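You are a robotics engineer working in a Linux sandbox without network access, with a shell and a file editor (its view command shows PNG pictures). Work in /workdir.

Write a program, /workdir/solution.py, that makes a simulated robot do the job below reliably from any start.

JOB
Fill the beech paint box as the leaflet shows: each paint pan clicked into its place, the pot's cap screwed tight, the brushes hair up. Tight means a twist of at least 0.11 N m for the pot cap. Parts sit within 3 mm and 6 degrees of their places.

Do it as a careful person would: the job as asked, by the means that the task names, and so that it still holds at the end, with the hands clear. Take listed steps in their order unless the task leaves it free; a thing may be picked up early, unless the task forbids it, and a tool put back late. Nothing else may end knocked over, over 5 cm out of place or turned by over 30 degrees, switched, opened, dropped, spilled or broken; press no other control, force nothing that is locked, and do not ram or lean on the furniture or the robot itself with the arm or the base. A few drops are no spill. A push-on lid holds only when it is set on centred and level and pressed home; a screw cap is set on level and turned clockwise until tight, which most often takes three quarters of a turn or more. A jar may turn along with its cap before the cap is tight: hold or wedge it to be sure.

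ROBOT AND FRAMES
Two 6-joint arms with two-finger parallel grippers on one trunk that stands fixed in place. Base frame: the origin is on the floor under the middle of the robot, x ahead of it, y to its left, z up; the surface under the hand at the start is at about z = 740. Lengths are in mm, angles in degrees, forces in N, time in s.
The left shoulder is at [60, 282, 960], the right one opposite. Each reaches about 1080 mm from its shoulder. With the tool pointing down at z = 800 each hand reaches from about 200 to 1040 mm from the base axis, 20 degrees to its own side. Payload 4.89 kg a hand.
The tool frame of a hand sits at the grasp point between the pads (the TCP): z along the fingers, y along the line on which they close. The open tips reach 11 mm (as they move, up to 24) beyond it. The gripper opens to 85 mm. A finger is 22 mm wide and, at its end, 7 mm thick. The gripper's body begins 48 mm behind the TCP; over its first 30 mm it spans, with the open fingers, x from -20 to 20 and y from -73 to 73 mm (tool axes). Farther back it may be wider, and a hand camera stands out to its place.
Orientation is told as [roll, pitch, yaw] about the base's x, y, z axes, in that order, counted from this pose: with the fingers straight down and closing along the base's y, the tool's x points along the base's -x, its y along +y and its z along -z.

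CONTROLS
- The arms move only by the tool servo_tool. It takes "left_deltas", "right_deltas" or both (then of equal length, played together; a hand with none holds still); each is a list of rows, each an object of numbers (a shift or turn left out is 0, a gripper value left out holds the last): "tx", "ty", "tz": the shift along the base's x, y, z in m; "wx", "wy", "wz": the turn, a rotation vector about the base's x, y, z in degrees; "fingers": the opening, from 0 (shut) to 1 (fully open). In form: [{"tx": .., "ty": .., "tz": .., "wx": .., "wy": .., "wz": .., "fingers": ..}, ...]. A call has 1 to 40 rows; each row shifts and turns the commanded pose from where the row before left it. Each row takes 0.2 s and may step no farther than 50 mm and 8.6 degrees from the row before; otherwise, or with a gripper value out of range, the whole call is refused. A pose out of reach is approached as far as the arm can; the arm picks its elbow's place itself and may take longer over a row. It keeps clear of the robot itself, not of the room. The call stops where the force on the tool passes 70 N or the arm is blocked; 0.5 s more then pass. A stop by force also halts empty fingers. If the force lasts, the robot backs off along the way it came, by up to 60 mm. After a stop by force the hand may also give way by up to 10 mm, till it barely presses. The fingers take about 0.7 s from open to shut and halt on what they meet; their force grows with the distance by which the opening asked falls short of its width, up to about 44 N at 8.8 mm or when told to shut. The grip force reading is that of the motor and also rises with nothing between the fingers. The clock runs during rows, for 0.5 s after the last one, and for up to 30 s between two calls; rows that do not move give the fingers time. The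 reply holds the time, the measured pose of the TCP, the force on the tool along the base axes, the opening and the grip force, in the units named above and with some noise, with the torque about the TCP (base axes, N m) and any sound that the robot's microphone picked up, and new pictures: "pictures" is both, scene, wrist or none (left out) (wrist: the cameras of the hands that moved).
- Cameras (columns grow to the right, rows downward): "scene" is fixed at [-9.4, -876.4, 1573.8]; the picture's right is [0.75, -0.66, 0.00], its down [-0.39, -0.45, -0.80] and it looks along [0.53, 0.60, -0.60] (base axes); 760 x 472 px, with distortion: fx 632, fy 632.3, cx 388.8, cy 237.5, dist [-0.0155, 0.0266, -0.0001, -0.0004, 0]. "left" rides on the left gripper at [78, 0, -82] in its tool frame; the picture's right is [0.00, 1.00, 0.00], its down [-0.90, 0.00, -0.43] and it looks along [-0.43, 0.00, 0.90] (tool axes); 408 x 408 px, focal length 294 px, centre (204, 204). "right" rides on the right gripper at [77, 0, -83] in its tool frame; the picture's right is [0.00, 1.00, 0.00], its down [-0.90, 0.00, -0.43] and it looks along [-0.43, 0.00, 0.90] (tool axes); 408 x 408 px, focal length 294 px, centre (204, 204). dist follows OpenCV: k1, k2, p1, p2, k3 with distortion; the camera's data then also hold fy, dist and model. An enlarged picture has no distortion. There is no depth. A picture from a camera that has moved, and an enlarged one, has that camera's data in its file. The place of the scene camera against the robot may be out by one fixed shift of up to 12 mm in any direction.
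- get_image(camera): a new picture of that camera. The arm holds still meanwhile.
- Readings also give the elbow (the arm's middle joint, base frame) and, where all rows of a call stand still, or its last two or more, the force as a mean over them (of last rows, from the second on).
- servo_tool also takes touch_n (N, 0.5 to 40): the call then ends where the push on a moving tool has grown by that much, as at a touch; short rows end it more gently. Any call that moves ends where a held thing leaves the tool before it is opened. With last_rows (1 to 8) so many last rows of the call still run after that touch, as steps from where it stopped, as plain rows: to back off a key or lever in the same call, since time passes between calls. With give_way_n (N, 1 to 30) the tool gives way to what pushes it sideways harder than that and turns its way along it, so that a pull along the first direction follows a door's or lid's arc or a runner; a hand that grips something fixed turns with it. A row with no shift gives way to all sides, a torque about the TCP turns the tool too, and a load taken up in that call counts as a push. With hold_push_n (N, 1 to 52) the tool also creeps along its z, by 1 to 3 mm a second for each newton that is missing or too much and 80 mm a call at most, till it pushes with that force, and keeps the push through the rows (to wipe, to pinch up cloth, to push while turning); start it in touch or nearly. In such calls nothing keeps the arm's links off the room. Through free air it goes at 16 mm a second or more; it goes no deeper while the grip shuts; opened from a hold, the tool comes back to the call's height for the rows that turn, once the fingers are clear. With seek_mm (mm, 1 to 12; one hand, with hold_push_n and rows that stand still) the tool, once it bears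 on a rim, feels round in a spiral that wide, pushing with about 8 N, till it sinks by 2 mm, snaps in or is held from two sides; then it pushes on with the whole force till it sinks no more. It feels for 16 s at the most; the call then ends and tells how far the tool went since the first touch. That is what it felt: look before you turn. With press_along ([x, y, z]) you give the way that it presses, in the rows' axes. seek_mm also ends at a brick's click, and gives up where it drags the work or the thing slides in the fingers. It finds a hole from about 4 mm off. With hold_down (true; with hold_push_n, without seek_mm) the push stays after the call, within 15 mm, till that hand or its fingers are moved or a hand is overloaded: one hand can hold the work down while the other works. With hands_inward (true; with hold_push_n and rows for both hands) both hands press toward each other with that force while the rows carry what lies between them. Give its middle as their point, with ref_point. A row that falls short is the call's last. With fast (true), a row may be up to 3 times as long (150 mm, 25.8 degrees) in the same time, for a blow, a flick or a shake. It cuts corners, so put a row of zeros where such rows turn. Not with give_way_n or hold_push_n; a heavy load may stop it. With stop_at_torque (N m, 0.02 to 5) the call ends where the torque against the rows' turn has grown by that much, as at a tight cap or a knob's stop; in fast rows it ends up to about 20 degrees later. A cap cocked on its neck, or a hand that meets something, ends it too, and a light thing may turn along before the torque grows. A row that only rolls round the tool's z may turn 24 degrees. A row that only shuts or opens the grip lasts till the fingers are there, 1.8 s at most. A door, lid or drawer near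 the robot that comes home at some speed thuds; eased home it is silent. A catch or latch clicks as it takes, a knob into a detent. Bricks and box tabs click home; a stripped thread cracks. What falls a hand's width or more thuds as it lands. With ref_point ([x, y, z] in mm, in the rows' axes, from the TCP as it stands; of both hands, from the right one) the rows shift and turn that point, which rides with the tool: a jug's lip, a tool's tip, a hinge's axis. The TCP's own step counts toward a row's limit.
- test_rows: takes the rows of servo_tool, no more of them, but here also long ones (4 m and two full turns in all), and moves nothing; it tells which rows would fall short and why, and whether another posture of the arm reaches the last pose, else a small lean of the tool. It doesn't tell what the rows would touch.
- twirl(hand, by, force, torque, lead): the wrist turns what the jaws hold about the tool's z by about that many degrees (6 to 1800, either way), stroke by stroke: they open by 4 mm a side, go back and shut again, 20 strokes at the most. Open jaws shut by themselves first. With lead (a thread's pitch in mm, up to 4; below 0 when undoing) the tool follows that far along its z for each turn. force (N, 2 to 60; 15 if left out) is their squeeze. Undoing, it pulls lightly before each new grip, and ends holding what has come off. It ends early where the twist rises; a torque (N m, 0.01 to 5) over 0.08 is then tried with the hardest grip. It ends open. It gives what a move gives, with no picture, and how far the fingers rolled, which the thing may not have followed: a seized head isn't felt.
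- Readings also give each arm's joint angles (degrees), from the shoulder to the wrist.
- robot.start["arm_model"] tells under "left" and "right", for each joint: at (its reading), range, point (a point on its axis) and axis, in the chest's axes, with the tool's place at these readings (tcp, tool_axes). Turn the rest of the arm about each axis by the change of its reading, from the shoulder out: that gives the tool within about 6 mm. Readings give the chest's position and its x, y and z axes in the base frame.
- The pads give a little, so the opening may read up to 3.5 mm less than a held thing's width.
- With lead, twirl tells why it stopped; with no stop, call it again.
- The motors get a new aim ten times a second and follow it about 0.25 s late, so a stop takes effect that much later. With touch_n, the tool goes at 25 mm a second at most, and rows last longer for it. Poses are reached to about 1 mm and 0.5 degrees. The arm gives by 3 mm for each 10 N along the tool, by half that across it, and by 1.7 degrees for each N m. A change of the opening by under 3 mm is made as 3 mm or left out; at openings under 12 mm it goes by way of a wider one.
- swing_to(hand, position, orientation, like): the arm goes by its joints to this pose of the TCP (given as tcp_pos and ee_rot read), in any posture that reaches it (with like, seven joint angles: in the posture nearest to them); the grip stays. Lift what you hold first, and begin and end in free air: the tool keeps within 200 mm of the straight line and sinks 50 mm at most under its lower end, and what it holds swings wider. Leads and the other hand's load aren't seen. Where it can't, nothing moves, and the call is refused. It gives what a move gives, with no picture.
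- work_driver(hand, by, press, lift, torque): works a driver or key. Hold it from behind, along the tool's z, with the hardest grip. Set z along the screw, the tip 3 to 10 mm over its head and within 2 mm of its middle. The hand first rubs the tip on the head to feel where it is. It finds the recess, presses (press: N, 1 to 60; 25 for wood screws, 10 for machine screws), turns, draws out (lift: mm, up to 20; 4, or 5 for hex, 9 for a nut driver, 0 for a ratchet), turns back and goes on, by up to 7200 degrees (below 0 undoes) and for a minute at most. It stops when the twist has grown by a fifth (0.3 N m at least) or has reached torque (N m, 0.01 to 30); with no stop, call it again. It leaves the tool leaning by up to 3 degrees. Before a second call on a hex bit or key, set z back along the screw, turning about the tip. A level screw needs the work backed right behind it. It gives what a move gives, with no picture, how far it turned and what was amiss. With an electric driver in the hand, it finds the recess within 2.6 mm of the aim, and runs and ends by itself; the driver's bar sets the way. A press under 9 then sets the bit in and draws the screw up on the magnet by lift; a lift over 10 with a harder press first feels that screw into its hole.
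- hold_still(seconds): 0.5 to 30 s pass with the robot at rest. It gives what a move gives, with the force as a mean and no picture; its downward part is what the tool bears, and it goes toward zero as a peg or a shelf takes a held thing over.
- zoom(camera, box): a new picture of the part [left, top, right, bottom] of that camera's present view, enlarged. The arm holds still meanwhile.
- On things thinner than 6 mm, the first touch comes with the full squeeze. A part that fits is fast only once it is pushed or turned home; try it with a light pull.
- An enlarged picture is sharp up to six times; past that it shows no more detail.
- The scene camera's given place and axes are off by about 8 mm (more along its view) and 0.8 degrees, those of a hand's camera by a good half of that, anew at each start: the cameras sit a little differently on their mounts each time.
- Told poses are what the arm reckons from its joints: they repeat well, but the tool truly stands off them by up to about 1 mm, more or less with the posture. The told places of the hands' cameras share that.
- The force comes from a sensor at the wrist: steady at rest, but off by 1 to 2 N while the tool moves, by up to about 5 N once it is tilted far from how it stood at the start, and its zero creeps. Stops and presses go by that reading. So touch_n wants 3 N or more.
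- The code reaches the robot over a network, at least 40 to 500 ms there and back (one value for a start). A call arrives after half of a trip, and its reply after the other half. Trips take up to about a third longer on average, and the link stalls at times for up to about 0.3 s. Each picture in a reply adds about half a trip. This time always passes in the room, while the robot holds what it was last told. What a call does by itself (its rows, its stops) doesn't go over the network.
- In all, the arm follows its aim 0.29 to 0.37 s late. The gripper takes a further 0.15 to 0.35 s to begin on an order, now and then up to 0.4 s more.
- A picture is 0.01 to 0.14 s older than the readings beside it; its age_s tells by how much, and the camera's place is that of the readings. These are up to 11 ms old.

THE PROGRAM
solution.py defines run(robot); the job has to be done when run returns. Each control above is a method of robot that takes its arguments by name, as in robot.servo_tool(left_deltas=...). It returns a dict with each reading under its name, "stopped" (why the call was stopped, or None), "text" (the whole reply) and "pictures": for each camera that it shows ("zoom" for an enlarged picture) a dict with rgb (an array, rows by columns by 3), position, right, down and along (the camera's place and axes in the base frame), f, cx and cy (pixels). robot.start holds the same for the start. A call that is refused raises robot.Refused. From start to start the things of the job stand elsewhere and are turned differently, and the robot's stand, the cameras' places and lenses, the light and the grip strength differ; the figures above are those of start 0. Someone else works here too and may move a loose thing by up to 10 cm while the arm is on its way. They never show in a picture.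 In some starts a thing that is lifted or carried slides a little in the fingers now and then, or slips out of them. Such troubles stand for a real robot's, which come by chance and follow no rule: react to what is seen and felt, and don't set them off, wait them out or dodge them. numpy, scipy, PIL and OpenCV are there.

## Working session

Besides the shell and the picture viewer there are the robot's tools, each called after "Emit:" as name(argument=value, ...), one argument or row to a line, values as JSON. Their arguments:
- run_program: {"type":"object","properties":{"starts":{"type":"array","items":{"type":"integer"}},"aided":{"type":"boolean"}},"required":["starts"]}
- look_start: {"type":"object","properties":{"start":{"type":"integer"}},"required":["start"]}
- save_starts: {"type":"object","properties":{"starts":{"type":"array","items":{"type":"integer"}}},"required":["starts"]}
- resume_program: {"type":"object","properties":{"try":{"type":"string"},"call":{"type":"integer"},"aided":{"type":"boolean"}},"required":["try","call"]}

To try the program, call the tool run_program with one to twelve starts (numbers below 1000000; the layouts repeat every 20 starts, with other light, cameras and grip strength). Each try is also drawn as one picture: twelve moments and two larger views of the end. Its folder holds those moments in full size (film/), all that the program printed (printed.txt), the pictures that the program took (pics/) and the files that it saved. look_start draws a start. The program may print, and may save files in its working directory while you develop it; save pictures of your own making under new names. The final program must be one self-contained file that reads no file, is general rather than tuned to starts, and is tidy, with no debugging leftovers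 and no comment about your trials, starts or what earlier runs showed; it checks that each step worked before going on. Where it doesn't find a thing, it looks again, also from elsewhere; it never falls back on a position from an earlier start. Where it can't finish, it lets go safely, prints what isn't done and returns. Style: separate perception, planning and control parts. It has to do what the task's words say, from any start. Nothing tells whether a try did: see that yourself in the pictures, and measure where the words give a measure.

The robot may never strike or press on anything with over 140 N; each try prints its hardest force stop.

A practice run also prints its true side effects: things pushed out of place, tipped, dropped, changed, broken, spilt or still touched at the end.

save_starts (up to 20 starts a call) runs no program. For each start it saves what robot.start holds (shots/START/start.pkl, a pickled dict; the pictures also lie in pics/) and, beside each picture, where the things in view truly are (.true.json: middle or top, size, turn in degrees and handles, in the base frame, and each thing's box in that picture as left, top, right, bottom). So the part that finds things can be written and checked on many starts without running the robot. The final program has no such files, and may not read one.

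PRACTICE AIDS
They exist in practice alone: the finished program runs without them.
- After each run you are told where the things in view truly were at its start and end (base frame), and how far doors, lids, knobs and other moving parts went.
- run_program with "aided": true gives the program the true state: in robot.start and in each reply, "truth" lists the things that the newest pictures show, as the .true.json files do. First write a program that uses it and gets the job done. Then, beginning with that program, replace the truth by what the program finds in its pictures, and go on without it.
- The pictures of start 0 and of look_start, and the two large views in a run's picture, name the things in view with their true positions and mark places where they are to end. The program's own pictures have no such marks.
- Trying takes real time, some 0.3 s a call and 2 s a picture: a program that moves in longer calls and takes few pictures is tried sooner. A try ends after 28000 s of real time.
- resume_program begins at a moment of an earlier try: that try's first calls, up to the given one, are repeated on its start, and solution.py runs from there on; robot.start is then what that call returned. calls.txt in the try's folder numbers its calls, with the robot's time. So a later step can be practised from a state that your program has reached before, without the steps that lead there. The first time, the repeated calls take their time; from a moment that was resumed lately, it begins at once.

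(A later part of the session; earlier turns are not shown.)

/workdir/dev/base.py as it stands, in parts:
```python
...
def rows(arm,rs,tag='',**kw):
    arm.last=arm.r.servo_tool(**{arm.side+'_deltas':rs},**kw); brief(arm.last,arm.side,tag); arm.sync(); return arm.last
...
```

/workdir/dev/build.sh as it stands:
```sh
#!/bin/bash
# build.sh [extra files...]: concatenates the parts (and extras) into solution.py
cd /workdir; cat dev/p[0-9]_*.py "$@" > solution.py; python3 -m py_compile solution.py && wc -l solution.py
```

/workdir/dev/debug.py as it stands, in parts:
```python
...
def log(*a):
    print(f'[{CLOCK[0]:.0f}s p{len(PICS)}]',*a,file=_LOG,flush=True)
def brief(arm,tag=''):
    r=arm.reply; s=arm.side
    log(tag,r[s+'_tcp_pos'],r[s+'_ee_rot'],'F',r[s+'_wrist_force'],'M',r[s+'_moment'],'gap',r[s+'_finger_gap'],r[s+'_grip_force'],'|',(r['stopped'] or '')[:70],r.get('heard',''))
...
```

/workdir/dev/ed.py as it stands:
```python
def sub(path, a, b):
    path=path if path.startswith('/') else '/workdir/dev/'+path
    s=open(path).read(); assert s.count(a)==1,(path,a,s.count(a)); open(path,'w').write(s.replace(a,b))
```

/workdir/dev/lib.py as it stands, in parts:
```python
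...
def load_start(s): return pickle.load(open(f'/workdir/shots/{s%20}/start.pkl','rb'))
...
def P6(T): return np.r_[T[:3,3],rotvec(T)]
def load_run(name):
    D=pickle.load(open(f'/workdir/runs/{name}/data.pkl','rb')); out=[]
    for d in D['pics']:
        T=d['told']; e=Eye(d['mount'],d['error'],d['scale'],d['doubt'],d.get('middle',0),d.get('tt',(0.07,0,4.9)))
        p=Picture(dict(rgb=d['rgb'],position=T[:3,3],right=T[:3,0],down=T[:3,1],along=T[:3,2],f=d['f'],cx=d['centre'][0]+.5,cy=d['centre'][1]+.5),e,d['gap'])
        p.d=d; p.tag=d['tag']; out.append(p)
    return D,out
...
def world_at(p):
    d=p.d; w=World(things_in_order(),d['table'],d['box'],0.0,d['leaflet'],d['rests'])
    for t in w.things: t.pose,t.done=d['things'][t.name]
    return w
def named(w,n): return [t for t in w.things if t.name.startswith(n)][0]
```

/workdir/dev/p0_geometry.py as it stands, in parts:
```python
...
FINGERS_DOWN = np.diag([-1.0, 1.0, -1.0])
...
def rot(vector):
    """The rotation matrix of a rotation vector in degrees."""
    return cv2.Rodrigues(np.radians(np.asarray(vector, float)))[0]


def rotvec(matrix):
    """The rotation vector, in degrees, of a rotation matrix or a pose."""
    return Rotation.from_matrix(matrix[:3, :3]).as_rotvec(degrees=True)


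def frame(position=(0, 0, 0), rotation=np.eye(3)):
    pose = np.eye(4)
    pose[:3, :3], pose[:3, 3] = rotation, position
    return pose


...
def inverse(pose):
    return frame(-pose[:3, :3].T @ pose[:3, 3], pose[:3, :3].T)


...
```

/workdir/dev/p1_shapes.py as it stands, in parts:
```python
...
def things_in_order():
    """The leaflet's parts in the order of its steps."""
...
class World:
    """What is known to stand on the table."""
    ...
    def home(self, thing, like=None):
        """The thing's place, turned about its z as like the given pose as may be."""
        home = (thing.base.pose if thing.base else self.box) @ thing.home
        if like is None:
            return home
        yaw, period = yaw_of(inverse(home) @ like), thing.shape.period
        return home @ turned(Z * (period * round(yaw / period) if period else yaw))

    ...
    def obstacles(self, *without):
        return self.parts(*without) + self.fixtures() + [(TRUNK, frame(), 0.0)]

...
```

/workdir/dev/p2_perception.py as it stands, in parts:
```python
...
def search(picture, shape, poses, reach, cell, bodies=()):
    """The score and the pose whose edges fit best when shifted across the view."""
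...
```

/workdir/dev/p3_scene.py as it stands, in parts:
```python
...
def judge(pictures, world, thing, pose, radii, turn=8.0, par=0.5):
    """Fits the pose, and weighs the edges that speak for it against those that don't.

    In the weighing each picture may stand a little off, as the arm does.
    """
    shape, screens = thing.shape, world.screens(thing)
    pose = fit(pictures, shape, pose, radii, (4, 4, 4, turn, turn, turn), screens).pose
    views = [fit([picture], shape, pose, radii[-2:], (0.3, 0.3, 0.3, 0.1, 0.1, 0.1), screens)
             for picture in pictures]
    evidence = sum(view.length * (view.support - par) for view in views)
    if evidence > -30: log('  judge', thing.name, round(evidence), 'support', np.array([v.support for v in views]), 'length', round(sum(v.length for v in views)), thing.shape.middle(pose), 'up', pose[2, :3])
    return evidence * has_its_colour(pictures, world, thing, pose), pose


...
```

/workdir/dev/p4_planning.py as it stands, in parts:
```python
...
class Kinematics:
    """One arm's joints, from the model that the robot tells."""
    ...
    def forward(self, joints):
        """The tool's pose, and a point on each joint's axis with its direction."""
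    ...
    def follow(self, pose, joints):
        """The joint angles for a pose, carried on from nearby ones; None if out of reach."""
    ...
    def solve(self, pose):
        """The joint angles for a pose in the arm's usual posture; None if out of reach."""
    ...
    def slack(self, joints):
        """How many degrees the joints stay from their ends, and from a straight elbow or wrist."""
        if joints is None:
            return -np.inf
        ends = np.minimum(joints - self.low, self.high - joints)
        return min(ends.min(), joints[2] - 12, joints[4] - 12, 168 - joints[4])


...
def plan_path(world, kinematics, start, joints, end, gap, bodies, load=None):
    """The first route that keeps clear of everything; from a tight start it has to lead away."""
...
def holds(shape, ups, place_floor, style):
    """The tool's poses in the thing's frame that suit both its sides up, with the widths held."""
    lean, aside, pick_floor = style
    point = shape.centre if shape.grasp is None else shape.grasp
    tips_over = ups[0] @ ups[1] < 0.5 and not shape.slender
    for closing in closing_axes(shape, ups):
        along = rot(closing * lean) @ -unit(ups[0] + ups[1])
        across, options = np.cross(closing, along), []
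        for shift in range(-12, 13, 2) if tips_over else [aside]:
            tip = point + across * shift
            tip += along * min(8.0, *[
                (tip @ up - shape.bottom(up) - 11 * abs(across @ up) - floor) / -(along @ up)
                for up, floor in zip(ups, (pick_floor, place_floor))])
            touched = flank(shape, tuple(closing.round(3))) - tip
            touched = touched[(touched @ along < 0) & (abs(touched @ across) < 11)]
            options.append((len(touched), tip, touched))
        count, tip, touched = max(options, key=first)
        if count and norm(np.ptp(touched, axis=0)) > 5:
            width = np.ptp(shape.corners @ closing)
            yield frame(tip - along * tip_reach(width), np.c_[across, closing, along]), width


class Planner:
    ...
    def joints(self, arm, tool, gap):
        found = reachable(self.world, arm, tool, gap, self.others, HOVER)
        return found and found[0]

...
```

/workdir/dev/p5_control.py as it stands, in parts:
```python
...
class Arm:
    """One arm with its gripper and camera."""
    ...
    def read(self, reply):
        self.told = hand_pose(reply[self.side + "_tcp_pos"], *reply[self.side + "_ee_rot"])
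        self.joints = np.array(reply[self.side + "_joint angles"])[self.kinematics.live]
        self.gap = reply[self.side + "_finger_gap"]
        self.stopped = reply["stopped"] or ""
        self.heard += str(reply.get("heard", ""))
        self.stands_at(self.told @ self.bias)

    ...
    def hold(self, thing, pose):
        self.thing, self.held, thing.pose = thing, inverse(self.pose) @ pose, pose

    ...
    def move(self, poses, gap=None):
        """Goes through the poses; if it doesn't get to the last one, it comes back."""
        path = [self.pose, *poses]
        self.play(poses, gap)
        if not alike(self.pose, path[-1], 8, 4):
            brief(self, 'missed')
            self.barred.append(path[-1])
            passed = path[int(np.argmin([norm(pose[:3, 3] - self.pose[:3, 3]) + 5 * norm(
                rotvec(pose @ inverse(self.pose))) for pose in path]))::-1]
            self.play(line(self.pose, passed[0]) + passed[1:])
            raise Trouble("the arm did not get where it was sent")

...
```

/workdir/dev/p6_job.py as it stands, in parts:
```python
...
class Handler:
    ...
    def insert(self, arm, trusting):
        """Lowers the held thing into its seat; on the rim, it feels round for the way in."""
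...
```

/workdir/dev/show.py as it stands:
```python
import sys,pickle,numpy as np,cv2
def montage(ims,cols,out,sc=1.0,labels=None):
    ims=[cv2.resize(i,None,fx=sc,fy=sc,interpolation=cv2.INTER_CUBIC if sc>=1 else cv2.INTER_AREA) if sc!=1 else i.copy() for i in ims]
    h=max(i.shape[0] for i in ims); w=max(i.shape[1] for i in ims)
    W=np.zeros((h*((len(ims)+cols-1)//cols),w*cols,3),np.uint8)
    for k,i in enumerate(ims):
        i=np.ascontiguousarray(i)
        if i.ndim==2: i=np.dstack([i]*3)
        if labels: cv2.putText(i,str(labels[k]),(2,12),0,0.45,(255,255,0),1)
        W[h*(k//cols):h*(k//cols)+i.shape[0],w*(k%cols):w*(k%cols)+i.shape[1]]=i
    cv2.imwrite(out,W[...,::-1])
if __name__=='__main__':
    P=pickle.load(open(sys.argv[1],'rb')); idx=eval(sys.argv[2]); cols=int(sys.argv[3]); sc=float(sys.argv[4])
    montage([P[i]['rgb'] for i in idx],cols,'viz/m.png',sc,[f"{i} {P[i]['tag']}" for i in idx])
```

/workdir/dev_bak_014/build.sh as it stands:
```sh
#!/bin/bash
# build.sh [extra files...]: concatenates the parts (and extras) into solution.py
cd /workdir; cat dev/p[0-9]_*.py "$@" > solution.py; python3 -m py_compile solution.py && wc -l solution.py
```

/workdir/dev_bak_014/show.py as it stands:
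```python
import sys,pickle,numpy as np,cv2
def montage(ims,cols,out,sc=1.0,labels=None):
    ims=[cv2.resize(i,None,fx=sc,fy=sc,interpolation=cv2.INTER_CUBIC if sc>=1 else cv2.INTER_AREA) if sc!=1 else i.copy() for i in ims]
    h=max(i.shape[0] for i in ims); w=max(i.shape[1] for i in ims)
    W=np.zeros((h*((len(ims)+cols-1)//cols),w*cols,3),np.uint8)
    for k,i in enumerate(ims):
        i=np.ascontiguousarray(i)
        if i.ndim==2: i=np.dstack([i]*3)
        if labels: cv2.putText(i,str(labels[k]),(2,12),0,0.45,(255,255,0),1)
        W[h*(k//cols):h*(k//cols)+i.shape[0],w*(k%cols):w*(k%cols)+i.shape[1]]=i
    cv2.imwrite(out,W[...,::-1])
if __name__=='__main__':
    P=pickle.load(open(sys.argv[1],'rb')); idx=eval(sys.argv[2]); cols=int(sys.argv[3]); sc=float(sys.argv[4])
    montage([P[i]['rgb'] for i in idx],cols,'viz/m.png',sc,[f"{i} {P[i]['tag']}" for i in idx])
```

```bash
cd /workdir; cat > solution.py <<'EOF'
def run(robot):
    s=robot.start
    print(s['text'][:1500]); print(s['right_joint angles'])
EOF
python3 - <<'EOF'
exec(open('/workdir/dev/lib.py').read())
D,P=load_run('017_start13'); p=P[-1]; w=world_at(p); st=load_start(13); k=Kinematics(st,'right')
b=named(w,'red brush'); hold=frame([-11.72,-12.59,60.76],rot([-124.64,-54.26,-76.38]))
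g=w.home(b)@hold@frame(-Z*50); print(P6(g), Rotation.from_matrix(g[:3,:3]@FINGERS_DOWN).as_euler('xyz',degrees=True)); print(k.solve(g), k.solve(p.d['tcp']), P6(p.d['tcp']), k.low,k.high)
path=plan_path(w,k,p.d['tcp'],k.solve(p.d['tcp']),g,85,w.obstacles())
j=k.solve(p.d['tcp'])
for q in path: j=k.follow(q,j); print(q[:3,3],j)
EOF
```

```text
[657.373  74.811 847.485 135.935 -37.862  83.298] [  0.039  63.003 148.896]
[  45.242   56.606   78.699  160.096  149.998 -118.102] [ -0.604  14.406 134.202 183.455  58.436 122.616] [ 572.636 -164.905  924.998 -131.222  -86.709  -64.469] [-170.  -95.    2.  -66. -170. -175.] [170. 112. 164. 273. 170. 175.]
[ 574.99  -158.246  922.845] [  1.298  14.609 132.894 182.124  61.3   116.166]
[ 577.344 -151.587  920.692] [  3.228  14.95  131.635 181.152  64.274 109.865]
[ 579.698 -144.928  918.538] [  5.163  15.412 130.412 180.44   67.303 103.649]
[ 582.052 -138.27   916.385] [  6.983  15.863 129.021 179.126  70.104  97.212]
[ 584.405 -131.611  914.232] [  8.818  16.435 127.682 178.138  72.994  90.882]
[ 586.759 -124.952  912.079] [ 10.637  17.106 126.374 177.352  75.907  84.595]
[ 589.113 -118.293  909.926] [ 12.354  17.77  124.913 176.064  78.631  78.169]
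[ 591.467 -111.635  907.773] [ 14.07   18.54  123.511 175.082  81.422  71.812]
[ 593.821 -104.976  905.62 ] [ 15.761  19.391 122.14  174.28   84.22   65.474]
[596.174 -98.317 903.466] [ 17.36   20.236 120.622 173.023  86.864  59.055]
[598.528 -91.658 901.313] [ 18.948  21.172 119.169 172.064  89.555  52.67 ]
[600.882 -84.999 899.16 ] [ 20.503  22.176 117.754 171.289  92.243  46.282]
[603.236 -78.341 897.007] [ 21.98   23.174 116.188 170.069  94.812  39.863]
[605.59  -71.682 894.854] [ 23.436  24.248 114.695 169.148  97.409  33.441]
[607.943 -65.023 892.701] [ 24.856  25.382 113.252 168.434  99.999  26.995]
[610.297 -58.364 890.548] [ 26.211  26.509 111.645 167.26  102.503  20.564]
[612.651 -51.705 888.394] [ 27.537  27.701 110.119 166.393 105.019  14.095]
[615.005 -45.047 886.241] [ 28.823  28.944 108.659 165.775 107.52    7.571]
[617.359 -38.388 884.088] [ 30.059  30.184 107.015 164.659 109.975   1.115]
[619.712 -31.729 881.935] [ 31.26   31.478 105.461 163.866 112.426  -5.418]
[622.066 -25.07  879.782] [ 32.418  32.815 103.991 163.379 114.85  -12.048]
[624.42  -18.412 877.629] [ 33.539  34.157 102.311 162.336 117.272 -18.548]
[626.774 -11.753 875.476] [ 34.62   35.543 100.73  161.646 119.674 -25.169]
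[629.128  -5.094 873.322] [ 35.653  36.963  99.253 161.328 122.033 -31.946]
[631.481   1.565 871.169] [ 36.664  38.401  97.534 160.384 124.437 -38.517]
[633.835   8.224 869.016] [ 37.63   39.875  95.921 159.835 126.806 -45.263]
[636.189  14.882 866.863] [ 38.545  41.378  94.419 159.707 129.115 -52.227]
[638.543  21.541 864.71 ] [ 39.447  42.911  92.662 158.934 131.511 -58.927]
[640.897  28.2   862.557] [ 40.302  44.479  91.006 158.584 133.859 -65.859]
[643.25   34.859 860.404] [ 41.103  46.074  89.462 158.727 136.129 -73.089]
[645.604  41.518 858.25 ] [ 41.899  47.713  87.643 158.185 138.526 -79.993]
[647.958  48.176 856.097] [ 42.644  49.391  85.916 158.133 140.862 -87.214]
[650.312  54.835 853.944] [ 43.335  51.105  84.291 158.68  143.094 -94.851]
[652.666  61.494 851.791] [  44.024   52.88    82.357  158.474  145.5   -102.087]
[655.019  68.153 849.638] [  44.661   54.712   80.494  158.902  147.818 -109.793]
[657.373  74.811 847.485] [  45.242   56.608   78.695  160.096  149.998 -118.104]
```

Emit:
resume_program(
  try="017_start13",
  call=593,
  aided=true,
)

```text
start 13: the program ran to its end; ended at 873 s after 0 calls; force stops 0; side effects: none; picture: runs/018_start13/film.png
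truly, at the start (base frame, mm): beech paint box middle [674.0, -70.0, 763.0], turned -78.0 degrees; red paintbrush middle [697.0, -317.0, 756.0], turned 180.0 degrees; green paintbrush middle [746.0, -314.0, 756.0], turned 4.0 degrees; mixing dish middle [634.0, -407.0, 748.0], turned -88.0 degrees; square water pot middle [482.0, -296.0, 762.0], turned -145.0 degrees; block eraser middle [655.0, -479.0, 748.0], turned 63.0 degrees; yellow paint pan middle [687.0, 109.0, 745.0], turned 105.0 degrees; orange paint pan middle [933.0, 156.0, 745.0], turned 119.0 degrees; red paint pan middle [510.0, 61.0, 745.0], turned 34.0 degrees; pink paint pan middle [516.0, 130.0, 745.0], turned 95.0 degrees; purple paint pan middle [900.0, 207.0, 745.0], turned -80.0 degrees; blue paint pan middle [514.0, -81.0, 745.0], turned -178.0 degrees; teal paint pan middle [614.0, 113.0, 745.0], turned 137.0 degrees; green paint pan middle [783.0, 339.0, 745.0], turned 43.0 degrees; beige paint pan middle [480.0, -28.0, 745.0], turned -25.0 degrees; brown paint pan middle [810.0, -53.0, 745.0], turned -172.0 degrees
truly, at the end (base frame, mm): beech paint box middle [674.0, -70.0, 763.0], turned -78.0 degrees; red paintbrush middle [713.0, 46.0, 830.0], turned -29.0 degrees; green paintbrush middle [746.0, -314.0, 756.0], turned 4.0 degrees; mixing dish middle [656.0, -158.0, 763.0], turned -86.0 degrees; square water pot middle [725.0, -144.0, 770.0], turned -169.0 degrees; block eraser middle [731.0, -54.0, 763.0], turned 102.0 degrees; yellow paint pan middle [663.0, 31.0, 766.0], turned 102.0 degrees; orange paint pan middle [668.0, 9.0, 766.0], turned 102.0 degrees; red paint pan middle [673.0, -14.0, 766.0], turned 102.0 degrees; pink paint pan middle [677.0, -36.0, 766.0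], turned 102.0 degrees; purple paint pan middle [682.0, -58.0, 766.0], turned -78.0 degrees; blue paint pan middle [687.0, -80.0, 766.0], turned 102.0 degrees; teal paint pan middle [610.0, 20.0, 766.0], turned 102.0 degrees; green paint pan middle [614.0, -3.0, 766.0], turned 102.0 degrees; beige paint pan middle [619.0, -25.0, 766.0], turned -78.0 degrees; brown paint pan middle [624.0, -47.0, 766.0], turned 102.0 degrees
clock: 872.4
left_tcp_pos: [400.6, 479.8, 1019.9]
left_ee_rot: [-0.4, 0.0, 0.0]
left_wrist_force: [-0.9, 0.3, 1.2]
left_moment: [-0.03, -0.16, 0.02]
left_finger_gap: 38.7
left_grip_force: 0.0
left_joint angles: [-32.9, -22.4, 0.0, 125.8, 103.1, 89.7, -32.9]
left_elbow: [-72.1, 326.1, 1353.0]
right_tcp_pos: [656.1, 66.4, 849.8]
right_ee_rot: [-19.8, 57.3, 125.4]
right_wrist_force: [1.0, -1.7, -3.0]
right_moment: [0.01, -0.22, 0.07]
right_finger_gap: 30.0
right_grip_force: 0.0
right_joint angles: [44.3, 54.0, 0.0, 80.6, 157.3, 146.6, -104.3]
right_elbow: [301.0, -175.0, 1210.0]
right hand out of reach, approached as far as the arm can: row 35 (row 35: the arm would meet the robot's body; short by 5.0 mm and 5.0 degrees)
right joints allow a turn about the tool's z of: [280.0, -70.0]
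chest position: [-0.0, -0.2, 960.0]
chest axes: [[1.0, 0.0, 0.0], [0.0, 1.0, 0.0], [0.0, 0.0, 1.0]]
[44.3, 54.0, 0.0, 80.6, 157.3, 146.6, -104.3]
```

```bash
cd /workdir; cat > dev/exp6.py <<'EOF'

def MAIN(robot):
    import re
    World(things_in_order())
    for side in ('right','left'):
      arm=Arm(robot,side); k=arm.kinematics
      for j4 in ((arm.joints[3],160) if side=='right' else (arm.joints[3],)):
        out=[]
        for j6 in range(-165,170,15):
            j0=arm.joints.copy(); j1=j0.copy(); j1[5]=j6; j1[3]=j4
            js=list(np.linspace(j0,j1,9)[1:]); 
            for j5 in np.arange(110,170,2): j=j1.copy(); j[4]=j5; js.append(j)
            poses=[k.forward(j)[0] for j in js]; rows=[]
            for a,b in zip([k.forward(j0)[0],*poses],poses):
                rows.append(dict(zip(("tx","ty","tz","wx","wy","wz"),map(float,np.r_[(b[:3,3]-a[:3,3])/1000,rotvec(b@inverse(a))]))))
            t=robot.test_rows(**{side+'_deltas':rows})['text']
            m=re.search(r'row (\d+)',t)
            if j6==-105: print(t[:500])
            out.append((j6,int(js[int(m.group(1))-1][4]) if m else None,'B' if 'body' in t else ''))
        print(side,j4,' '.join(f'{a}:{b}{c}' for a,b,c in out))
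EOF
dev/build.sh dev/debug.py dev/exp6.py
```

```text
2477 solution.py
```

Emit:
run_program(
  starts=[0],
  aided=true,
)

```text
start 0: the program ran to its end; ended at 29 s after 69 calls; force stops 0; side effects: none; picture: runs/019_start0/film.png
truly, at the start (base frame, mm): beech paint box middle [682.0, 7.0, 763.0], turned 101.0 degrees; red paintbrush middle [752.0, -280.0, 756.0], turned -176.0 degrees; green paintbrush middle [801.0, -273.0, 756.0], turned 8.0 degrees; mixing dish middle [656.0, -218.0, 748.0], turned -136.0 degrees; square water pot middle [884.0, -345.0, 762.0], turned 105.0 degrees; block eraser middle [572.0, -172.0, 748.0], turned 151.0 degrees; yellow paint pan middle [846.0, 403.0, 745.0], turned 40.0 degrees; orange paint pan middle [778.0, 237.0, 745.0], turned 154.0 degrees; red paint pan middle [849.0, 102.0, 745.0], turned 100.0 degrees; pink paint pan middle [561.0, 240.0, 745.0], turned 120.0 degrees; purple paint pan middle [717.0, 228.0, 745.0], turned -91.0 degrees; blue paint pan middle [778.0, 305.0, 745.0], turned -109.0 degrees; teal paint pan middle [563.0, 421.0, 745.0], turned -152.0 degrees; green paint pan middle [922.0, 288.0, 745.0], turned 117.0 degrees; beige paint pan middle [639.0, 231.0, 745.0], turned 33.0 degrees; brown paint pan middle [816.0, -19.0, 745.0], turned -4.0 degrees
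truly, at the end (base frame, mm): beech paint box middle [682.0, 7.0, 763.0], turned 101.0 degrees; red paintbrush middle [752.0, -280.0, 756.0], turned -176.0 degrees; green paintbrush middle [801.0, -273.0, 756.0], turned 8.0 degrees; mixing dish middle [656.0, -218.0, 748.0], turned -136.0 degrees; square water pot middle [884.0, -345.0, 762.0], turned 105.0 degrees; block eraser middle [572.0, -172.0, 748.0], turned 151.0 degrees; yellow paint pan middle [846.0, 403.0, 745.0], turned 40.0 degrees; orange paint pan middle [778.0, 237.0, 745.0], turned 154.0 degrees; red paint pan middle [849.0, 102.0, 745.0], turned 100.0 degrees; pink paint pan middle [561.0, 240.0, 745.0], turned 120.0 degrees; purple paint pan middle [717.0, 228.0, 745.0], turned -91.0 degrees; blue paint pan middle [778.0, 305.0, 745.0], turned -109.0 degrees; teal paint pan middle [563.0, 421.0, 745.0], turned -152.0 degrees; green paint pan middle [922.0, 288.0, 745.0], turned 117.0 degrees; beige paint pan middle [639.0, 231.0, 745.0], turned 33.0 degrees; brown paint pan middle [816.0, -19.0, 745.0], turned -4.0 degrees
right hand would fall short: row 29, 30, 31, 32, 33, 34, 35, 36, 37, 38 (row 29: the arm would meet the robot's body; short by 11.0 mm and 2.0 degrees; no clear posture reaches the last pose from here; it does with the tool turned by [-7.0, -5.0, 13.0] degrees about the base axes)
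right 103.8 -165:None -150:150B -135:148B -120:148B -105:150B -90:154B -75:160B -60:168B -45:None -30:None -15:None 0:None 15:None 30:150B 45:148B 60:148B 75:150B 90:154B 105:160B 120:168B 135:None 150:None 165:None
right hand would fall short: row 28, 29, 30, 31, 32, 33, 34, 35, 36, 37, 38 (row 28: the arm would meet the robot's body; short by 6.0 mm and 1.0 degrees; no clear posture reaches the last pose from here; it does with the tool turned by [-14.0, -6.0, 1.0] degrees about the base axes)
right 160 -165:None -150:158B -135:148B -120:148B -105:148B -90:152B -75:158B -60:166B -45:None -30:None -15:None 0:None 15:None 30:156B 45:148B 60:148B 75:148B 90:152B 105:158B 120:166B 135:None 150:None 165:None
left hand would fall short: row 28, 29, 30, 31, 32, 33, 34, 35, 36, 37, 38 (row 28: the arm would meet the robot's body; short by 3.0 mm and 1.0 degrees; no clear posture reaches the last pose from here; it does with the tool turned by [4.0, 3.0, 14.0] degrees about the base axes)
left 109.2 -165:None -150:150B -135:148B -120:148B -105:148B -90:154B -75:160B -60:168B -45:None -30:None -15:None 0:None 15:None 30:150B 45:148B 60:148B 75:150B 90:154B 105:160B 120:168B 135:None 150:None 165:None
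cpu 0.861040943 clock 0.0 pics 0
```

```bash
cd /workdir; cat > dev/e.py <<'EOF'
import sys; sys.path.insert(0,'/workdir/dev')
from ed import sub
sub('p4_planning.py','''        """How many degrees the joints stay from their ends, and from a straight elbow or wrist."""
        if joints is None:
            return -np.inf
        ends = np.minimum(joints - self.low, self.high - joints)
        return min(ends.min(), joints[2] - 12, joints[4] - 12, 168 - joints[4])
''','''        """How far the joints stay from their ends and from a straight elbow or wrist.

        At some rolls the gripper meets the forearm before the wrist is fully bent.
        """
        if joints is None:
            return -np.inf
        ends = np.minimum(joints - self.low, self.high - joints)
        bend = np.interp(joints[5] % 180, (12, 26, 78, 130), (168, 146, 146, 168))
        return min(ends.min(), joints[2] - 12, joints[4] - 12, 168 - joints[4],
                   3 * (bend - joints[4]))
''')
sub('p4_planning.py','''        across, options = np.cross(closing, along), []
''','''        if shape.slender and abs(along[2]) > 0.6:
            continue
        across, options = np.cross(closing, along), []
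''')
sub('p3_scene.py','''    if evidence > -30: log('  judge', thing.name''','''    if evidence > 0 and par == 0.5: log('  judge', thing.name''')
sub('p5_control.py','''            brief(self, 'missed')
''','''            brief(self, 'missed'); log(self.joints, [l for l in self.reply['text'].splitlines() if 'reach' in l])
''')
EOF
python3 dev/e.py; python3 dev/resume.py 016_start13 "red brush" dev/exp5.py; (python3 dev/t11.py "range(0,10)" > /tmp/t11.txt 2>&1 &)
```

```text
2508 solution.py
call 473
```

Emit:
resume_program(
  try="016_start13",
  call=473,
  aided=true,
)

```text
start 13: the program ran to its end; ended at 2496 s after 1117 calls; force stops 0; side effects: none; picture: runs/020_start13/film.png
truly, at the start (base frame, mm): beech paint box middle [674.0, -70.0, 763.0], turned -78.0 degrees; red paintbrush middle [697.0, -317.0, 756.0], turned 180.0 degrees; green paintbrush middle [746.0, -314.0, 756.0], turned 4.0 degrees; mixing dish middle [634.0, -407.0, 748.0], turned -88.0 degrees; square water pot middle [482.0, -296.0, 762.0], turned -145.0 degrees; block eraser middle [655.0, -479.0, 748.0], turned 63.0 degrees; yellow paint pan middle [687.0, 109.0, 745.0], turned 105.0 degrees; orange paint pan middle [933.0, 156.0, 745.0], turned 119.0 degrees; red paint pan middle [510.0, 61.0, 745.0], turned 34.0 degrees; pink paint pan middle [516.0, 130.0, 745.0], turned 95.0 degrees; purple paint pan middle [900.0, 207.0, 745.0], turned -80.0 degrees; blue paint pan middle [514.0, -81.0, 745.0], turned -178.0 degrees; teal paint pan middle [614.0, 113.0, 745.0], turned 137.0 degrees; green paint pan middle [783.0, 339.0, 745.0], turned 43.0 degrees; beige paint pan middle [480.0, -28.0, 745.0], turned -25.0 degrees; brown paint pan middle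 [810.0, -53.0, 745.0], turned -172.0 degrees
truly, at the end (base frame, mm): beech paint box middle [674.0, -74.0, 763.0], turned -79.0 degrees; red paintbrush middle [712.0, 38.0, 829.0], turned -31.0 degrees; green paintbrush middle [746.0, -314.0, 756.0], turned 4.0 degrees; mixing dish middle [656.0, -161.0, 763.0], turned -87.0 degrees; square water pot middle [724.0, -148.0, 770.0], turned -169.0 degrees; block eraser middle [731.0, -58.0, 763.0], turned 101.0 degrees; yellow paint pan middle [665.0, 27.0, 766.0], turned 101.0 degrees; orange paint pan middle [669.0, 5.0, 766.0], turned 101.0 degrees; red paint pan middle [674.0, -17.0, 766.0], turned 101.0 degrees; pink paint pan middle [678.0, -40.0, 766.0], turned 101.0 degrees; purple paint pan middle [682.0, -62.0, 766.0], turned -79.0 degrees; blue paint pan middle [687.0, -84.0, 766.0], turned 101.0 degrees; teal paint pan middle [611.0, 17.0, 766.0], turned 101.0 degrees; green paint pan middle [615.0, -6.0, 766.0], turned 101.0 degrees; beige paint pan middle [620.0, -28.0, 766.0], turned -79.0 degrees; brown paint pan middle [624.0, -50.0, 766.0], turned 101.0 degrees
{'A': [0, 0, 0, 0, 0, 0, 0, 0, 0, 4, 0, 0, 3, 0, 0], 'B': [1, 0, 1, 4, 3, 0, 0, 0, 0, 4, 0, 0, 0, 0, 0], 'C': [0, 3, 0, 0, 0, 0, 0, 0, 0, 0, 0, 0, 0, 0, 0], 'D': [0, 0, 0, 0, 0, 0, 0, 0, 3, 0, 0, 0, 0, 3, 0]}
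cpu 92.815622022 clock 2495.7 pics 260
```

```bash
cd /workdir; grep -E " [ABCD] tilt|righting|righted|at_home|hold |TROUBLE|slip|missed" runs/020_start13/log.txt | cut -c1-190; cat /tmp/t11.txt | cut -c1-300
```

```text
[720s p15] at_home red brush 232 [0.35 0.17 0.21]
[732s p16] hold left [-10.49  13.68  60.78 120.47 -59.42  73.82]
[750s p17] A tilt 0 off [1.89 0.76] fwd [-0.58 -0.68] F [-0.6 -1.   0.3] [-0.8 -1.1  0.4] z -0.3 -0.3
[769s p18] B tilt 1 off [2.89 0.76] fwd [-0.58 -0.68] F [-0.3  0.2  1.1] [-0.2  0.6  1. ] z 0.5 1.5
[790s p19] C tilt 0 off [1.89 0.76] fwd [-0.58 -0.68] F [0.  0.5 0.4] [ 0.  -0.2 -0.2] z 0.3 1.2
[810s p20] D tilt 0 off [1.89 0.76] fwd [-0.58 -0.68] F [ 0.3  0.1 -0.3] [0.1 0.  0. ] z -0.6 -0.6
[828s p21] A tilt 0 off [1.89 0.76] fwd [-0.58 -0.68] F [ 0.3 -1.3  0.8] [ 0.4 -1.2  0.9] z 1.4 1.4
[848s p22] B tilt 0 off [0.89 0.76] fwd [-0.58 -0.68] F [-0.7  0.1  1. ] [-0.8 -0.1  0.6] z 0.6 1.4
[870s p23] C tilt 3 off [3.89 2.76] fwd [-0.58 -0.68] F [ 1.  -0.8  0.8] [ 0.7 -0.7  0.8] z 0.2 1.3
[890s p32] at_home red brush 164 [2.99 0.39 3.14]
[890s p32] righting left [ -22.93   -7.77   64.33 -143.75  -23.69  -88.09] [0.05 0.03 1.  ] [-0.86 -0.51  0.  ]
[902s p33] righted [697.8, 64.0, 828.6] [-0.2, 63.1, 120.4] F [-0.6, -0.5, 1.0] M [0.12, 0.04, 0.08] gap 8.1 35.7 |  
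[922s p42] at_home red brush 226 [3.54 0.25 3.69]
[922s p42] righting left [ -19.51  -14.37   64.34 -132.37  -43.49  -81.12] [0.04 0.05 1.  ] [-0.67 -0.75  0.  ]
[934s p43] righted [692.4, 58.4, 828.7] [-0.4, 63.1, 137.6] F [-0.6, -0.7, 1.9] M [0.19, 0.12, 0.1] gap 8.4 35.2 |  
[954s p52] at_home red brush 200 [0.92 0.65 1.1 ]
[984s p54] D tilt 0 off [ 2.55 -0.15] fwd [-0.58 -0.68] F [ 0.6 -0.2  0.2] [ 0.8 -0.2  0.1] z -0.9 -0.9
[1002s p55] A tilt 0 off [1.55 0.85] fwd [-0.58 -0.68] F [1.2 0.1 1.1] [1.1 0.2 1.1] z 0.4 0.4
[1022s p56] B tilt 1 off [1.55 0.85] fwd [-0.58 -0.68] F [-0.5 -0.7  0.9] [-0.9 -0.5  0.5] z 0.4 1.2
[1044s p57] C tilt 0 off [2.55 0.85] fwd [-0.58 -0.68] F [0.3 0.2 0.8] [ 0.5 -0.1  0.4] z 0.2 1.2
[1064s p58] D tilt 0 off [2.55 0.85] fwd [-0.58 -0.68] F [-0.5  0.1  0.2] [-0.5  0.   0.3] z -0.9 -0.9
[1069s p59] hold left [ -19.56  -14.29   64.34 -132.53  -43.25  -81.21]
[1087s p60] A tilt 0 off [0.43 1.04] fwd [ 0.66 -0.6 ] F [0.6 0.  0.3] [0.6 0.  0. ] z 0.2 0.2
[1106s p61] B tilt 4 off [4.43 2.04] fwd [ 0.66 -0.6 ] F [ 0.3 -0.2  1.5] [ 0.  -0.1  1.8] z 0.4 1.6
[1124s p70] at_home red brush 244 [3.64 0.33 3.98]
[1124s p70] righting left [ -17.1    -2.18   60.78 -150.03   -9.51  -91.94] [0.07 0.02 1.  ] [-0.94 -0.33  0.  ]
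[1137s p71] righted [704.6, 58.2, 825.1] [0.0, 63.1, 109.4] F [-0.8, -0.3, 1.6] M [0.2, 0.02, 0.1] gap 8.4 36.3 |  
[1157s p80] at_home red brush 233 [0.32 0.26 0.24]
[1184s p82] C tilt 0 off [0.53 1.07] fwd [ 0.66 -0.6 ] F [ 1.  -0.6  1.4] [0.6 0.  0.7] z -0.7 0.5
[1205s p83] D tilt 0 off [0.53 1.07] fwd [ 0.66 -0.6 ] F [ 1.1 -0.1  0.6] [1.  0.1 0.7] z 0.0 0.0
[1223s p84] A tilt 0 off [0.53 1.07] fwd [ 0.66 -0.6 ] F [1.  0.8 0.1] [1.  0.8 0.1] z -0.7 -0.7
[1242s p85] B tilt 3 off [3.53 1.07] fwd [ 0.66 -0.6 ] F [ 0.1 -0.2  1.2] [-0.3  0.1  0.8] z -0.0 0.9
[1260s p94] at_home red brush 255 [2.96 0.36 3.36]
[1260s p94] righting left [-16.61   4.47  60.76 145.85 -19.29  89.38] [ 0.06 -0.    1.  ] [-1.    0.05  0.  ]
[1273s p95] righted [710.4, 60.1, 825.0] [0.1, 62.9, 86.9] F [-0.4, -0.7, 0.6] M [0.13, -0.04, 0.06] gap 8.4 35.7 |  
[1294s p104] at_home red brush 160 [0.48 0.06 0.12]
[1322s p106] C tilt 0 off [0.54 1.08] fwd [ 0.66 -0.6 ] F [ 1.1 -0.1  0.9] [0.7 0.2 0.5] z 0.4 1.6
[1342s p107] D tilt 0 off [1.54 1.08] fwd [ 0.66 -0.6 ] F [0.9 0.1 0.1] [ 0.7  0.2 -0.2] z 0.7 0.7
[1360s p108] A tilt 0 off [1.54 1.08] fwd [ 0.66 -0.6 ] F [-0.8  0.2  0.9] [-0.8  0.4  1. ] z 0.8 0.8
[1380s p109] B tilt 0 off [0.54 1.08] fwd [ 0.66 -0.6 ] F [0.1 0.1 0.5] [-0.3  0.1  0.2] z -0.0 0.9
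[1402s p110] C tilt 0 off [1.54 1.08] fwd [ 0.66 -0.6 ] F [ 0.4 -0.5  0.4] [-0.1 -0.2  0.5] z -1.0 -0.1
[1422s p111] D tilt 0 off [1.54 1.08] fwd [ 0.66 -0.6 ] F [0.9 0.2 0.6] [0.9 0.2 0.2] z 0.7 0.7
[1424s p112] hold left [ -17.2    -0.43   60.76 -152.83   -1.92  -93.65]
[1442s p113] A tilt 0 off [0.62 0.98] fwd [ 0.21 -0.87] F [-0.3  0.3  0.9] [-0.3  0.2  1. ] z 0.6 0.6
[1462s p114] B tilt 0 off [0.62 0.98] fwd [ 0.21 -0.87] F [-0.3 -0.2  1.6] [-0.7  0.2  0.9] z -1.1 -0.1
[1483s p115] C tilt 0 off [0.62 0.98] fwd [ 0.21 -0.87] F [0.9 1.2 0.5] [0.7 1.4 0. ] z 0.9 1.8
[1504s p116] D tilt 0 off [1.62 0.98] fwd [ 0.21 -0.87] F [-0.5  0.2  0.6] [-0.3  0.1  0.2] z 0.6 0.6
[1522s p117] A tilt 0 off [0.62 0.98] fwd [ 0.21 -0.87] F [ 0.  -0.1  0.8] [0.1 0.  0.4] z -0.9 -0.9
[1541s p118] B tilt 0 off [1.62 0.98] fwd [ 0.21 -0.87] F [0.5 0.2 0.7] [0.5 0.6 0.6] z 0.3 1.3
[1562s p119] C tilt 0 off [1.62 0.98] fwd [ 0.21 -0.87] F [ 0.5 -0.1  0.1] [ 0.5 -0.2  0.2] z 0.7 1.7
[1582s p120] D tilt 0 off [1.62 0.98] fwd [ 0.21 -0.87] F [-0.2  0.1  0.5] [-0.3  0.   0.5] z -0.2 -0.2
[1601s p121] A tilt 0 off [1.62 0.98] fwd [ 0.21 -0.87] F [-0.1  0.   1.1] [-0.1  0.   1. ] z -0.0 -0.0
[1620s p122] B tilt 0 off [-0.38  0.98] fwd [ 0.21 -0.87] F [0.4 0.6 1. ] [0.2 0.5 0.6] z 0.2 1.2
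[1641s p123] C tilt 0 off [1.62 1.98] fwd [ 0.21 -0.87] F [-0.3 -0.4  0.2] [-0.2  0.3  0.6] z 4.1 5.2
[1661s p124] D tilt 3 off [2.62 0.98] fwd [ 0.21 -0.87] F [ 0.3 -0.3  0.3] [ 0.4 -0.3  0.4] z -0.3 -0.3
[1679s p133] at_home red brush 196 [2.74 0.43 3.16]
[1679s p133] righting left [-20.27  13.23  64.33 134.61 -40.03  82.49] [ 0.05 -0.02  1.  ] [-0.93  0.36  0.  ]
[1692s p134] righted [718.8, 66.4, 828.3] [-0.4, 63.1, 68.8] F [-0.5, 0.0, 0.1] M [-0.01, -0.03, 0.09] gap 8.1 36.2 |  
[1711s p143] at_home red brush 172 [0.88 0.08 0.19]
[1729s p145] hold right [  -5.82  -23.49   64.33 -101.02  -79.05  -61.91]
[1747s p146] A tilt 4 off [ 3.81 -1.44] fwd [ 0.89 -0.03] F [0.  0.  1.1] [ 0.  -0.2  0.8] z 0.1 0.1
[1759s p155] at_home red brush 230 [3.49 0.55 3.75]
[1759s p155] righting left [-20.27  13.23  64.33 134.6  -40.05  82.48] [ 0.06 -0.02  1.  ] [-0.93  0.36  0.  ]
[1777s p156] righted [717.4, 66.0, 827.6] [-0.2, 63.1, 68.9] F [-0.4, 0.0, 0.5] M [0.07, -0.05, 0.06] gap 8.1 35.9 |  
[1797s p165] at_home red brush 175 [0.66 0.14 0.3 ]
[1830s p167] B tilt 4 off [ 2.89 -3.65] fwd [ 0.89 -0.03] F [-0.2 -0.2  0.5] [ 0.  -0.2  0.3] z 1.0 1.9
[1843s p176] at_home red brush 213 [3.72 0.4  4.03]
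[1843s p176] righting left [-10.75  13.46  60.78 121.35 -58.36  74.36] [ 0.04 -0.06  1.  ] [-0.77  0.63  0.  ]
[1860s p177] righted [720.9, 56.1, 825.7] [0.0, 63.5, 50.7] F [-0.2, 0.0, 0.4] M [0.04, -0.03, 0.05] gap 8.4 35.7 |  
[1883s p186] at_home red brush 152 [0.56 0.42 0.19]
[1919s p188] C tilt 0 off [ 1.15 -0.64] fwd [ 0.89 -0.03] F [ 0.  -0.1  1.3] [-0.2 -0.3  0.7] z 0.3 1.5
[1939s p189] D tilt 0 off [ 1.15 -0.64] fwd [ 0.89 -0.03] F [0.3 0.4 1.3] [0.4 0.  1. ] z -0.2 -0.2
[1958s p190] A tilt 0 off [ 0.15 -0.64] fwd [ 0.89 -0.03] F [0.6 0.6 0.7] [0.3 0.5 0.6] z -0.2 -0.2
[1978s p191] B tilt 0 off [1.15 0.36] fwd [ 0.89 -0.03] F [ 0.4 -0.2  0.8] [-0.1 -0.2  0.2] z 0.8 2.1
[1998s p192] C tilt 0 off [1.15 0.36] fwd [ 0.89 -0.03] F [-0.3  0.3  0.6] [-0.3 -0.3  0.5] z 0.5 1.5
[2018s p193] D tilt 0 off [1.15 0.36] fwd [ 0.89 -0.03] F [-0.3  0.   0.9] [-0.1  0.   0.5] z -0.7 -0.7
[2038s p194] A tilt 0 off [0.15 0.36] fwd [ 0.89 -0.03] F [0.3 0.  0.2] [0.4 0.  0.5] z 1.2 1.2
[2057s p195] B tilt 0 off [0.15 0.36] fwd [ 0.89 -0.03] F [-0.8  0.4  0.8] [-0.8  0.4  0.2] z -0.2 0.8
[2078s p196] C tilt 0 off [0.15 0.36] fwd [ 0.89 -0.03] F [0.1 0.2 0.5] [ 0.  -0.1  0.2] z 0.2 1.2
[2099s p197] D tilt 0 off [ 0.15 -0.64] fwd [ 0.89 -0.03] F [0.5 0.  1.3] [ 0.5 -0.1  1.1] z 1.0 1.0
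[2110s p198] hold left [ -17.11   -1.99   60.78 -150.34   -8.7   -92.13]
[2127s p199] A tilt 3 off [-1.72  0.3 ] fwd [ 0.29 -0.84] F [-0.2 -0.2  1.3] [-0.2 -0.3  1.1] z -0.2 -0.2
[2145s p208] at_home red brush 226 [3.12 0.31 3.32]
[2145s p208] righting left [-16.87   3.39  60.77 147.89 -14.72  90.62] [-0.06 -0.    1.  ] [-1.   -0.01  0.  ]
[2158s p209] righted [709.0, 60.8, 824.5] [-0.6, 62.9, 90.0] F [-0.7, -0.2, 0.7] M [0.11, -0.06, 0.1] gap 8.4 35.9 |  
[2177s p218] at_home red brush 321 [3.29 0.47 3.58]
[2177s p218] righting left [ -9.47  14.36  60.77 117.25 -63.13  71.85] [ 0.04 -0.04  1.  ] [-0.7   0.71  0.  ]
[2191s p219] righted [725.0, 50.9, 825.2] [-0.8, 62.9, 44.1] F [-0.3, 0.8, 0.2] M [-0.04, -0.01, 0.11] gap 8.4 35.5 |  
[2213s p228] at_home red brush 151 [0.51 0.16 0.4 ]
[2239s p230] B tilt 0 off [0.88 0.82] fwd [ 0.27 -0.85] F [ 0.5 -0.9  1.4] [ 0.3 -0.7  0.9] z 0.2 1.4
[2260s p231] C tilt 0 off [0.88 0.82] fwd [ 0.27 -0.85] F [0.  0.4 0.7] [0.1 0.2 0.3] z -0.3 0.5
[2280s p232] D tilt 0 off [0.88 0.82] fwd [ 0.27 -0.85] F [-0.1 -0.2  0.7] [ 0.  -0.1  0.6] z -0.0 -0.0
[2299s p233] A tilt 0 off [ 1.88 -0.18] fwd [ 0.27 -0.85] F [-0.3 -0.7  1.3] [-0.2 -0.8  1.2] z 1.0 1.0
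[2318s p234] B tilt 0 off [ 0.88 -0.18] fwd [ 0.27 -0.85] F [1.2 0.1 1. ] [ 0.6 -0.3  0.7] z -0.1 0.6
[2340s p235] C tilt 0 off [0.88 0.82] fwd [ 0.27 -0.85] F [-0.3 -0.7  1.1] [-0.4  0.   1. ] z -1.3 -0.1
[2359s p236] D tilt 3 off [ 3.88 -1.18] fwd [ 0.27 -0.85] F [-0.3  0.5  1. ] [-0.1  0.5  1.2] z -0.3 -0.3
[2377s p245] at_home red brush 246 [3.16 0.32 3.33]
[2377s p245] righting left [-12.55  11.77  60.76 127.52 -50.44  78.15] [ 0.05 -0.03  1.  ] [-0.85  0.53  0.  ]
[2391s p246] righted [721.9, 52.7, 824.5] [-0.5, 62.8, 57.5] F [-0.2, 0.3, 0.0] M [-0.01, 0.0, 0.02] gap 8.4 36.1 |  
[2410s p255] at_home red brush 178 [ 0.75 -0.04  0.24]
[2435s p257] A tilt 0 off [1.79 1.11] fwd [ 0.27 -0.85] F [-0.7  0.4  1. ] [-0.5  0.   0.8] z -0.2 -0.2
[2455s p258] B tilt 0 off [0.79 1.11] fwd [ 0.27 -0.85] F [0.4 0.2 0.7] [1.  0.  0.9] z -0.4 0.6
[2476s p259] C tilt 0 off [1.79 1.11] fwd [ 0.27 -0.85] F [ 0.8 -0.5  0.7] [ 1.3 -0.8  0.6] z 1.0 1.9
[2496s p260] D tilt 0 off [0.79 0.11] fwd [ 0.27 -0.85] F [0.3 0.  0.7] [0.4 0.1 0.6] z 0.0 0.0
0 0 red:l* w19 l0/0 v86 p12 t1.0 | red:l w30 l0/0 v958 p12 t0.2 | red:r w9 l27/63 v486 p23 t0.3 | green:r w9 l27/63 v665 p20 t0.4
0 1 red:r w9 l27/63 v486 p12 t0.4 | green:r w9 l27/63 v274 p14 t0.5
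1 0 pink:l* w19 l9/9 v188 p9 t1.0 | pink:l w30 l0/0 v833 p12 t0.2 | red:r w9 l27/63 v200 p5 t0.2 | green:r w9 l27/63 v446 p21 t0.2
1 1 red:r w9 l27/63 v270 p10 t0.5 | green:r w9 l27/63 v446 p12 t0.3
2 0 brown:l w30 l9/9 v967 p17 t0.5 | red:r w9 l27/63 v551 p11 t0.2 | green:r w9 l27/63 v774 p26 t0.2
2 1 red:r w9 l27/63 v551 p12 t0.4 | green:r w9 l27/63 v774 p12 t0.4
3 0 red:r w9 l27/63 v201 p4 t2.7 | green:r w9 l27/63 v194 p22 t0.2
3 1 red:l w9 l27/63 v1010 p16 t0.4 | green:l w9 l18/72 v70 p28 t0.3
4 0 beige:l* w19 l0/0 v168 p10 t1.0 | beige:l w30 l0/0 v762 p12 t0.2 | brown:l w30 l9/9 v749 p14 t0.3 | red:r w9 l27/63 v426 p14 t0.3 | green:r w9 l27/63 v447 p22 t0.3
4 1 red:r w9 l27/63 v426 p13 t0.5 | green:r w9 l27/63 v447 p25 t0.5
5 0 beige:l* w19 l18/18 v208 p15 t1.4 | beige:l w30 l0/0 v762 p12 t0.2 | red:r w9 l27/63 v700 p12 t0.3 | green:r w9 l27/63 v609 p21 t0.2
5 1 red:r w9 l27/63 v432 p10 t0.6 | green:r w9 l27/63 v457 p20 t0.6
6 0 red:r w9 l27/63 v1243 p20 t0.4 | green:r w9 l27/63 v274 p24 t0.5
6 1 red:r w9 l27/63 v1243 p16 t0.4 | green:r w9 l27/63 v641 p22 t0.4
7 0 red:r w9 l27/63 v288 p14 t0.4 | green:r w9 l27/63 v290 p17 t0.4
7 1 red:l w9 l27/63 v409 p16 t0.4 | green:l w9 l27/63 v434 p27 t0.5
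8 0 red:r w9 l27/63 v627 p4 t0.3 | green:r w9 l27/63 v671 p16 t0.3
8 1 red:r w9 l27/63 v552 p12 t0.4 | green:r w9 l27/63 v674 p21 t0.4
9 0 red:r w9 l27/63 v623 p12 t0.2 | green:r w9 l27/63 v189 p24 t0.2
9 1 red:l w9 l27/63 v409 p16 t0.4 | green:l w9 l27/63 v603 p25 t0.4
```

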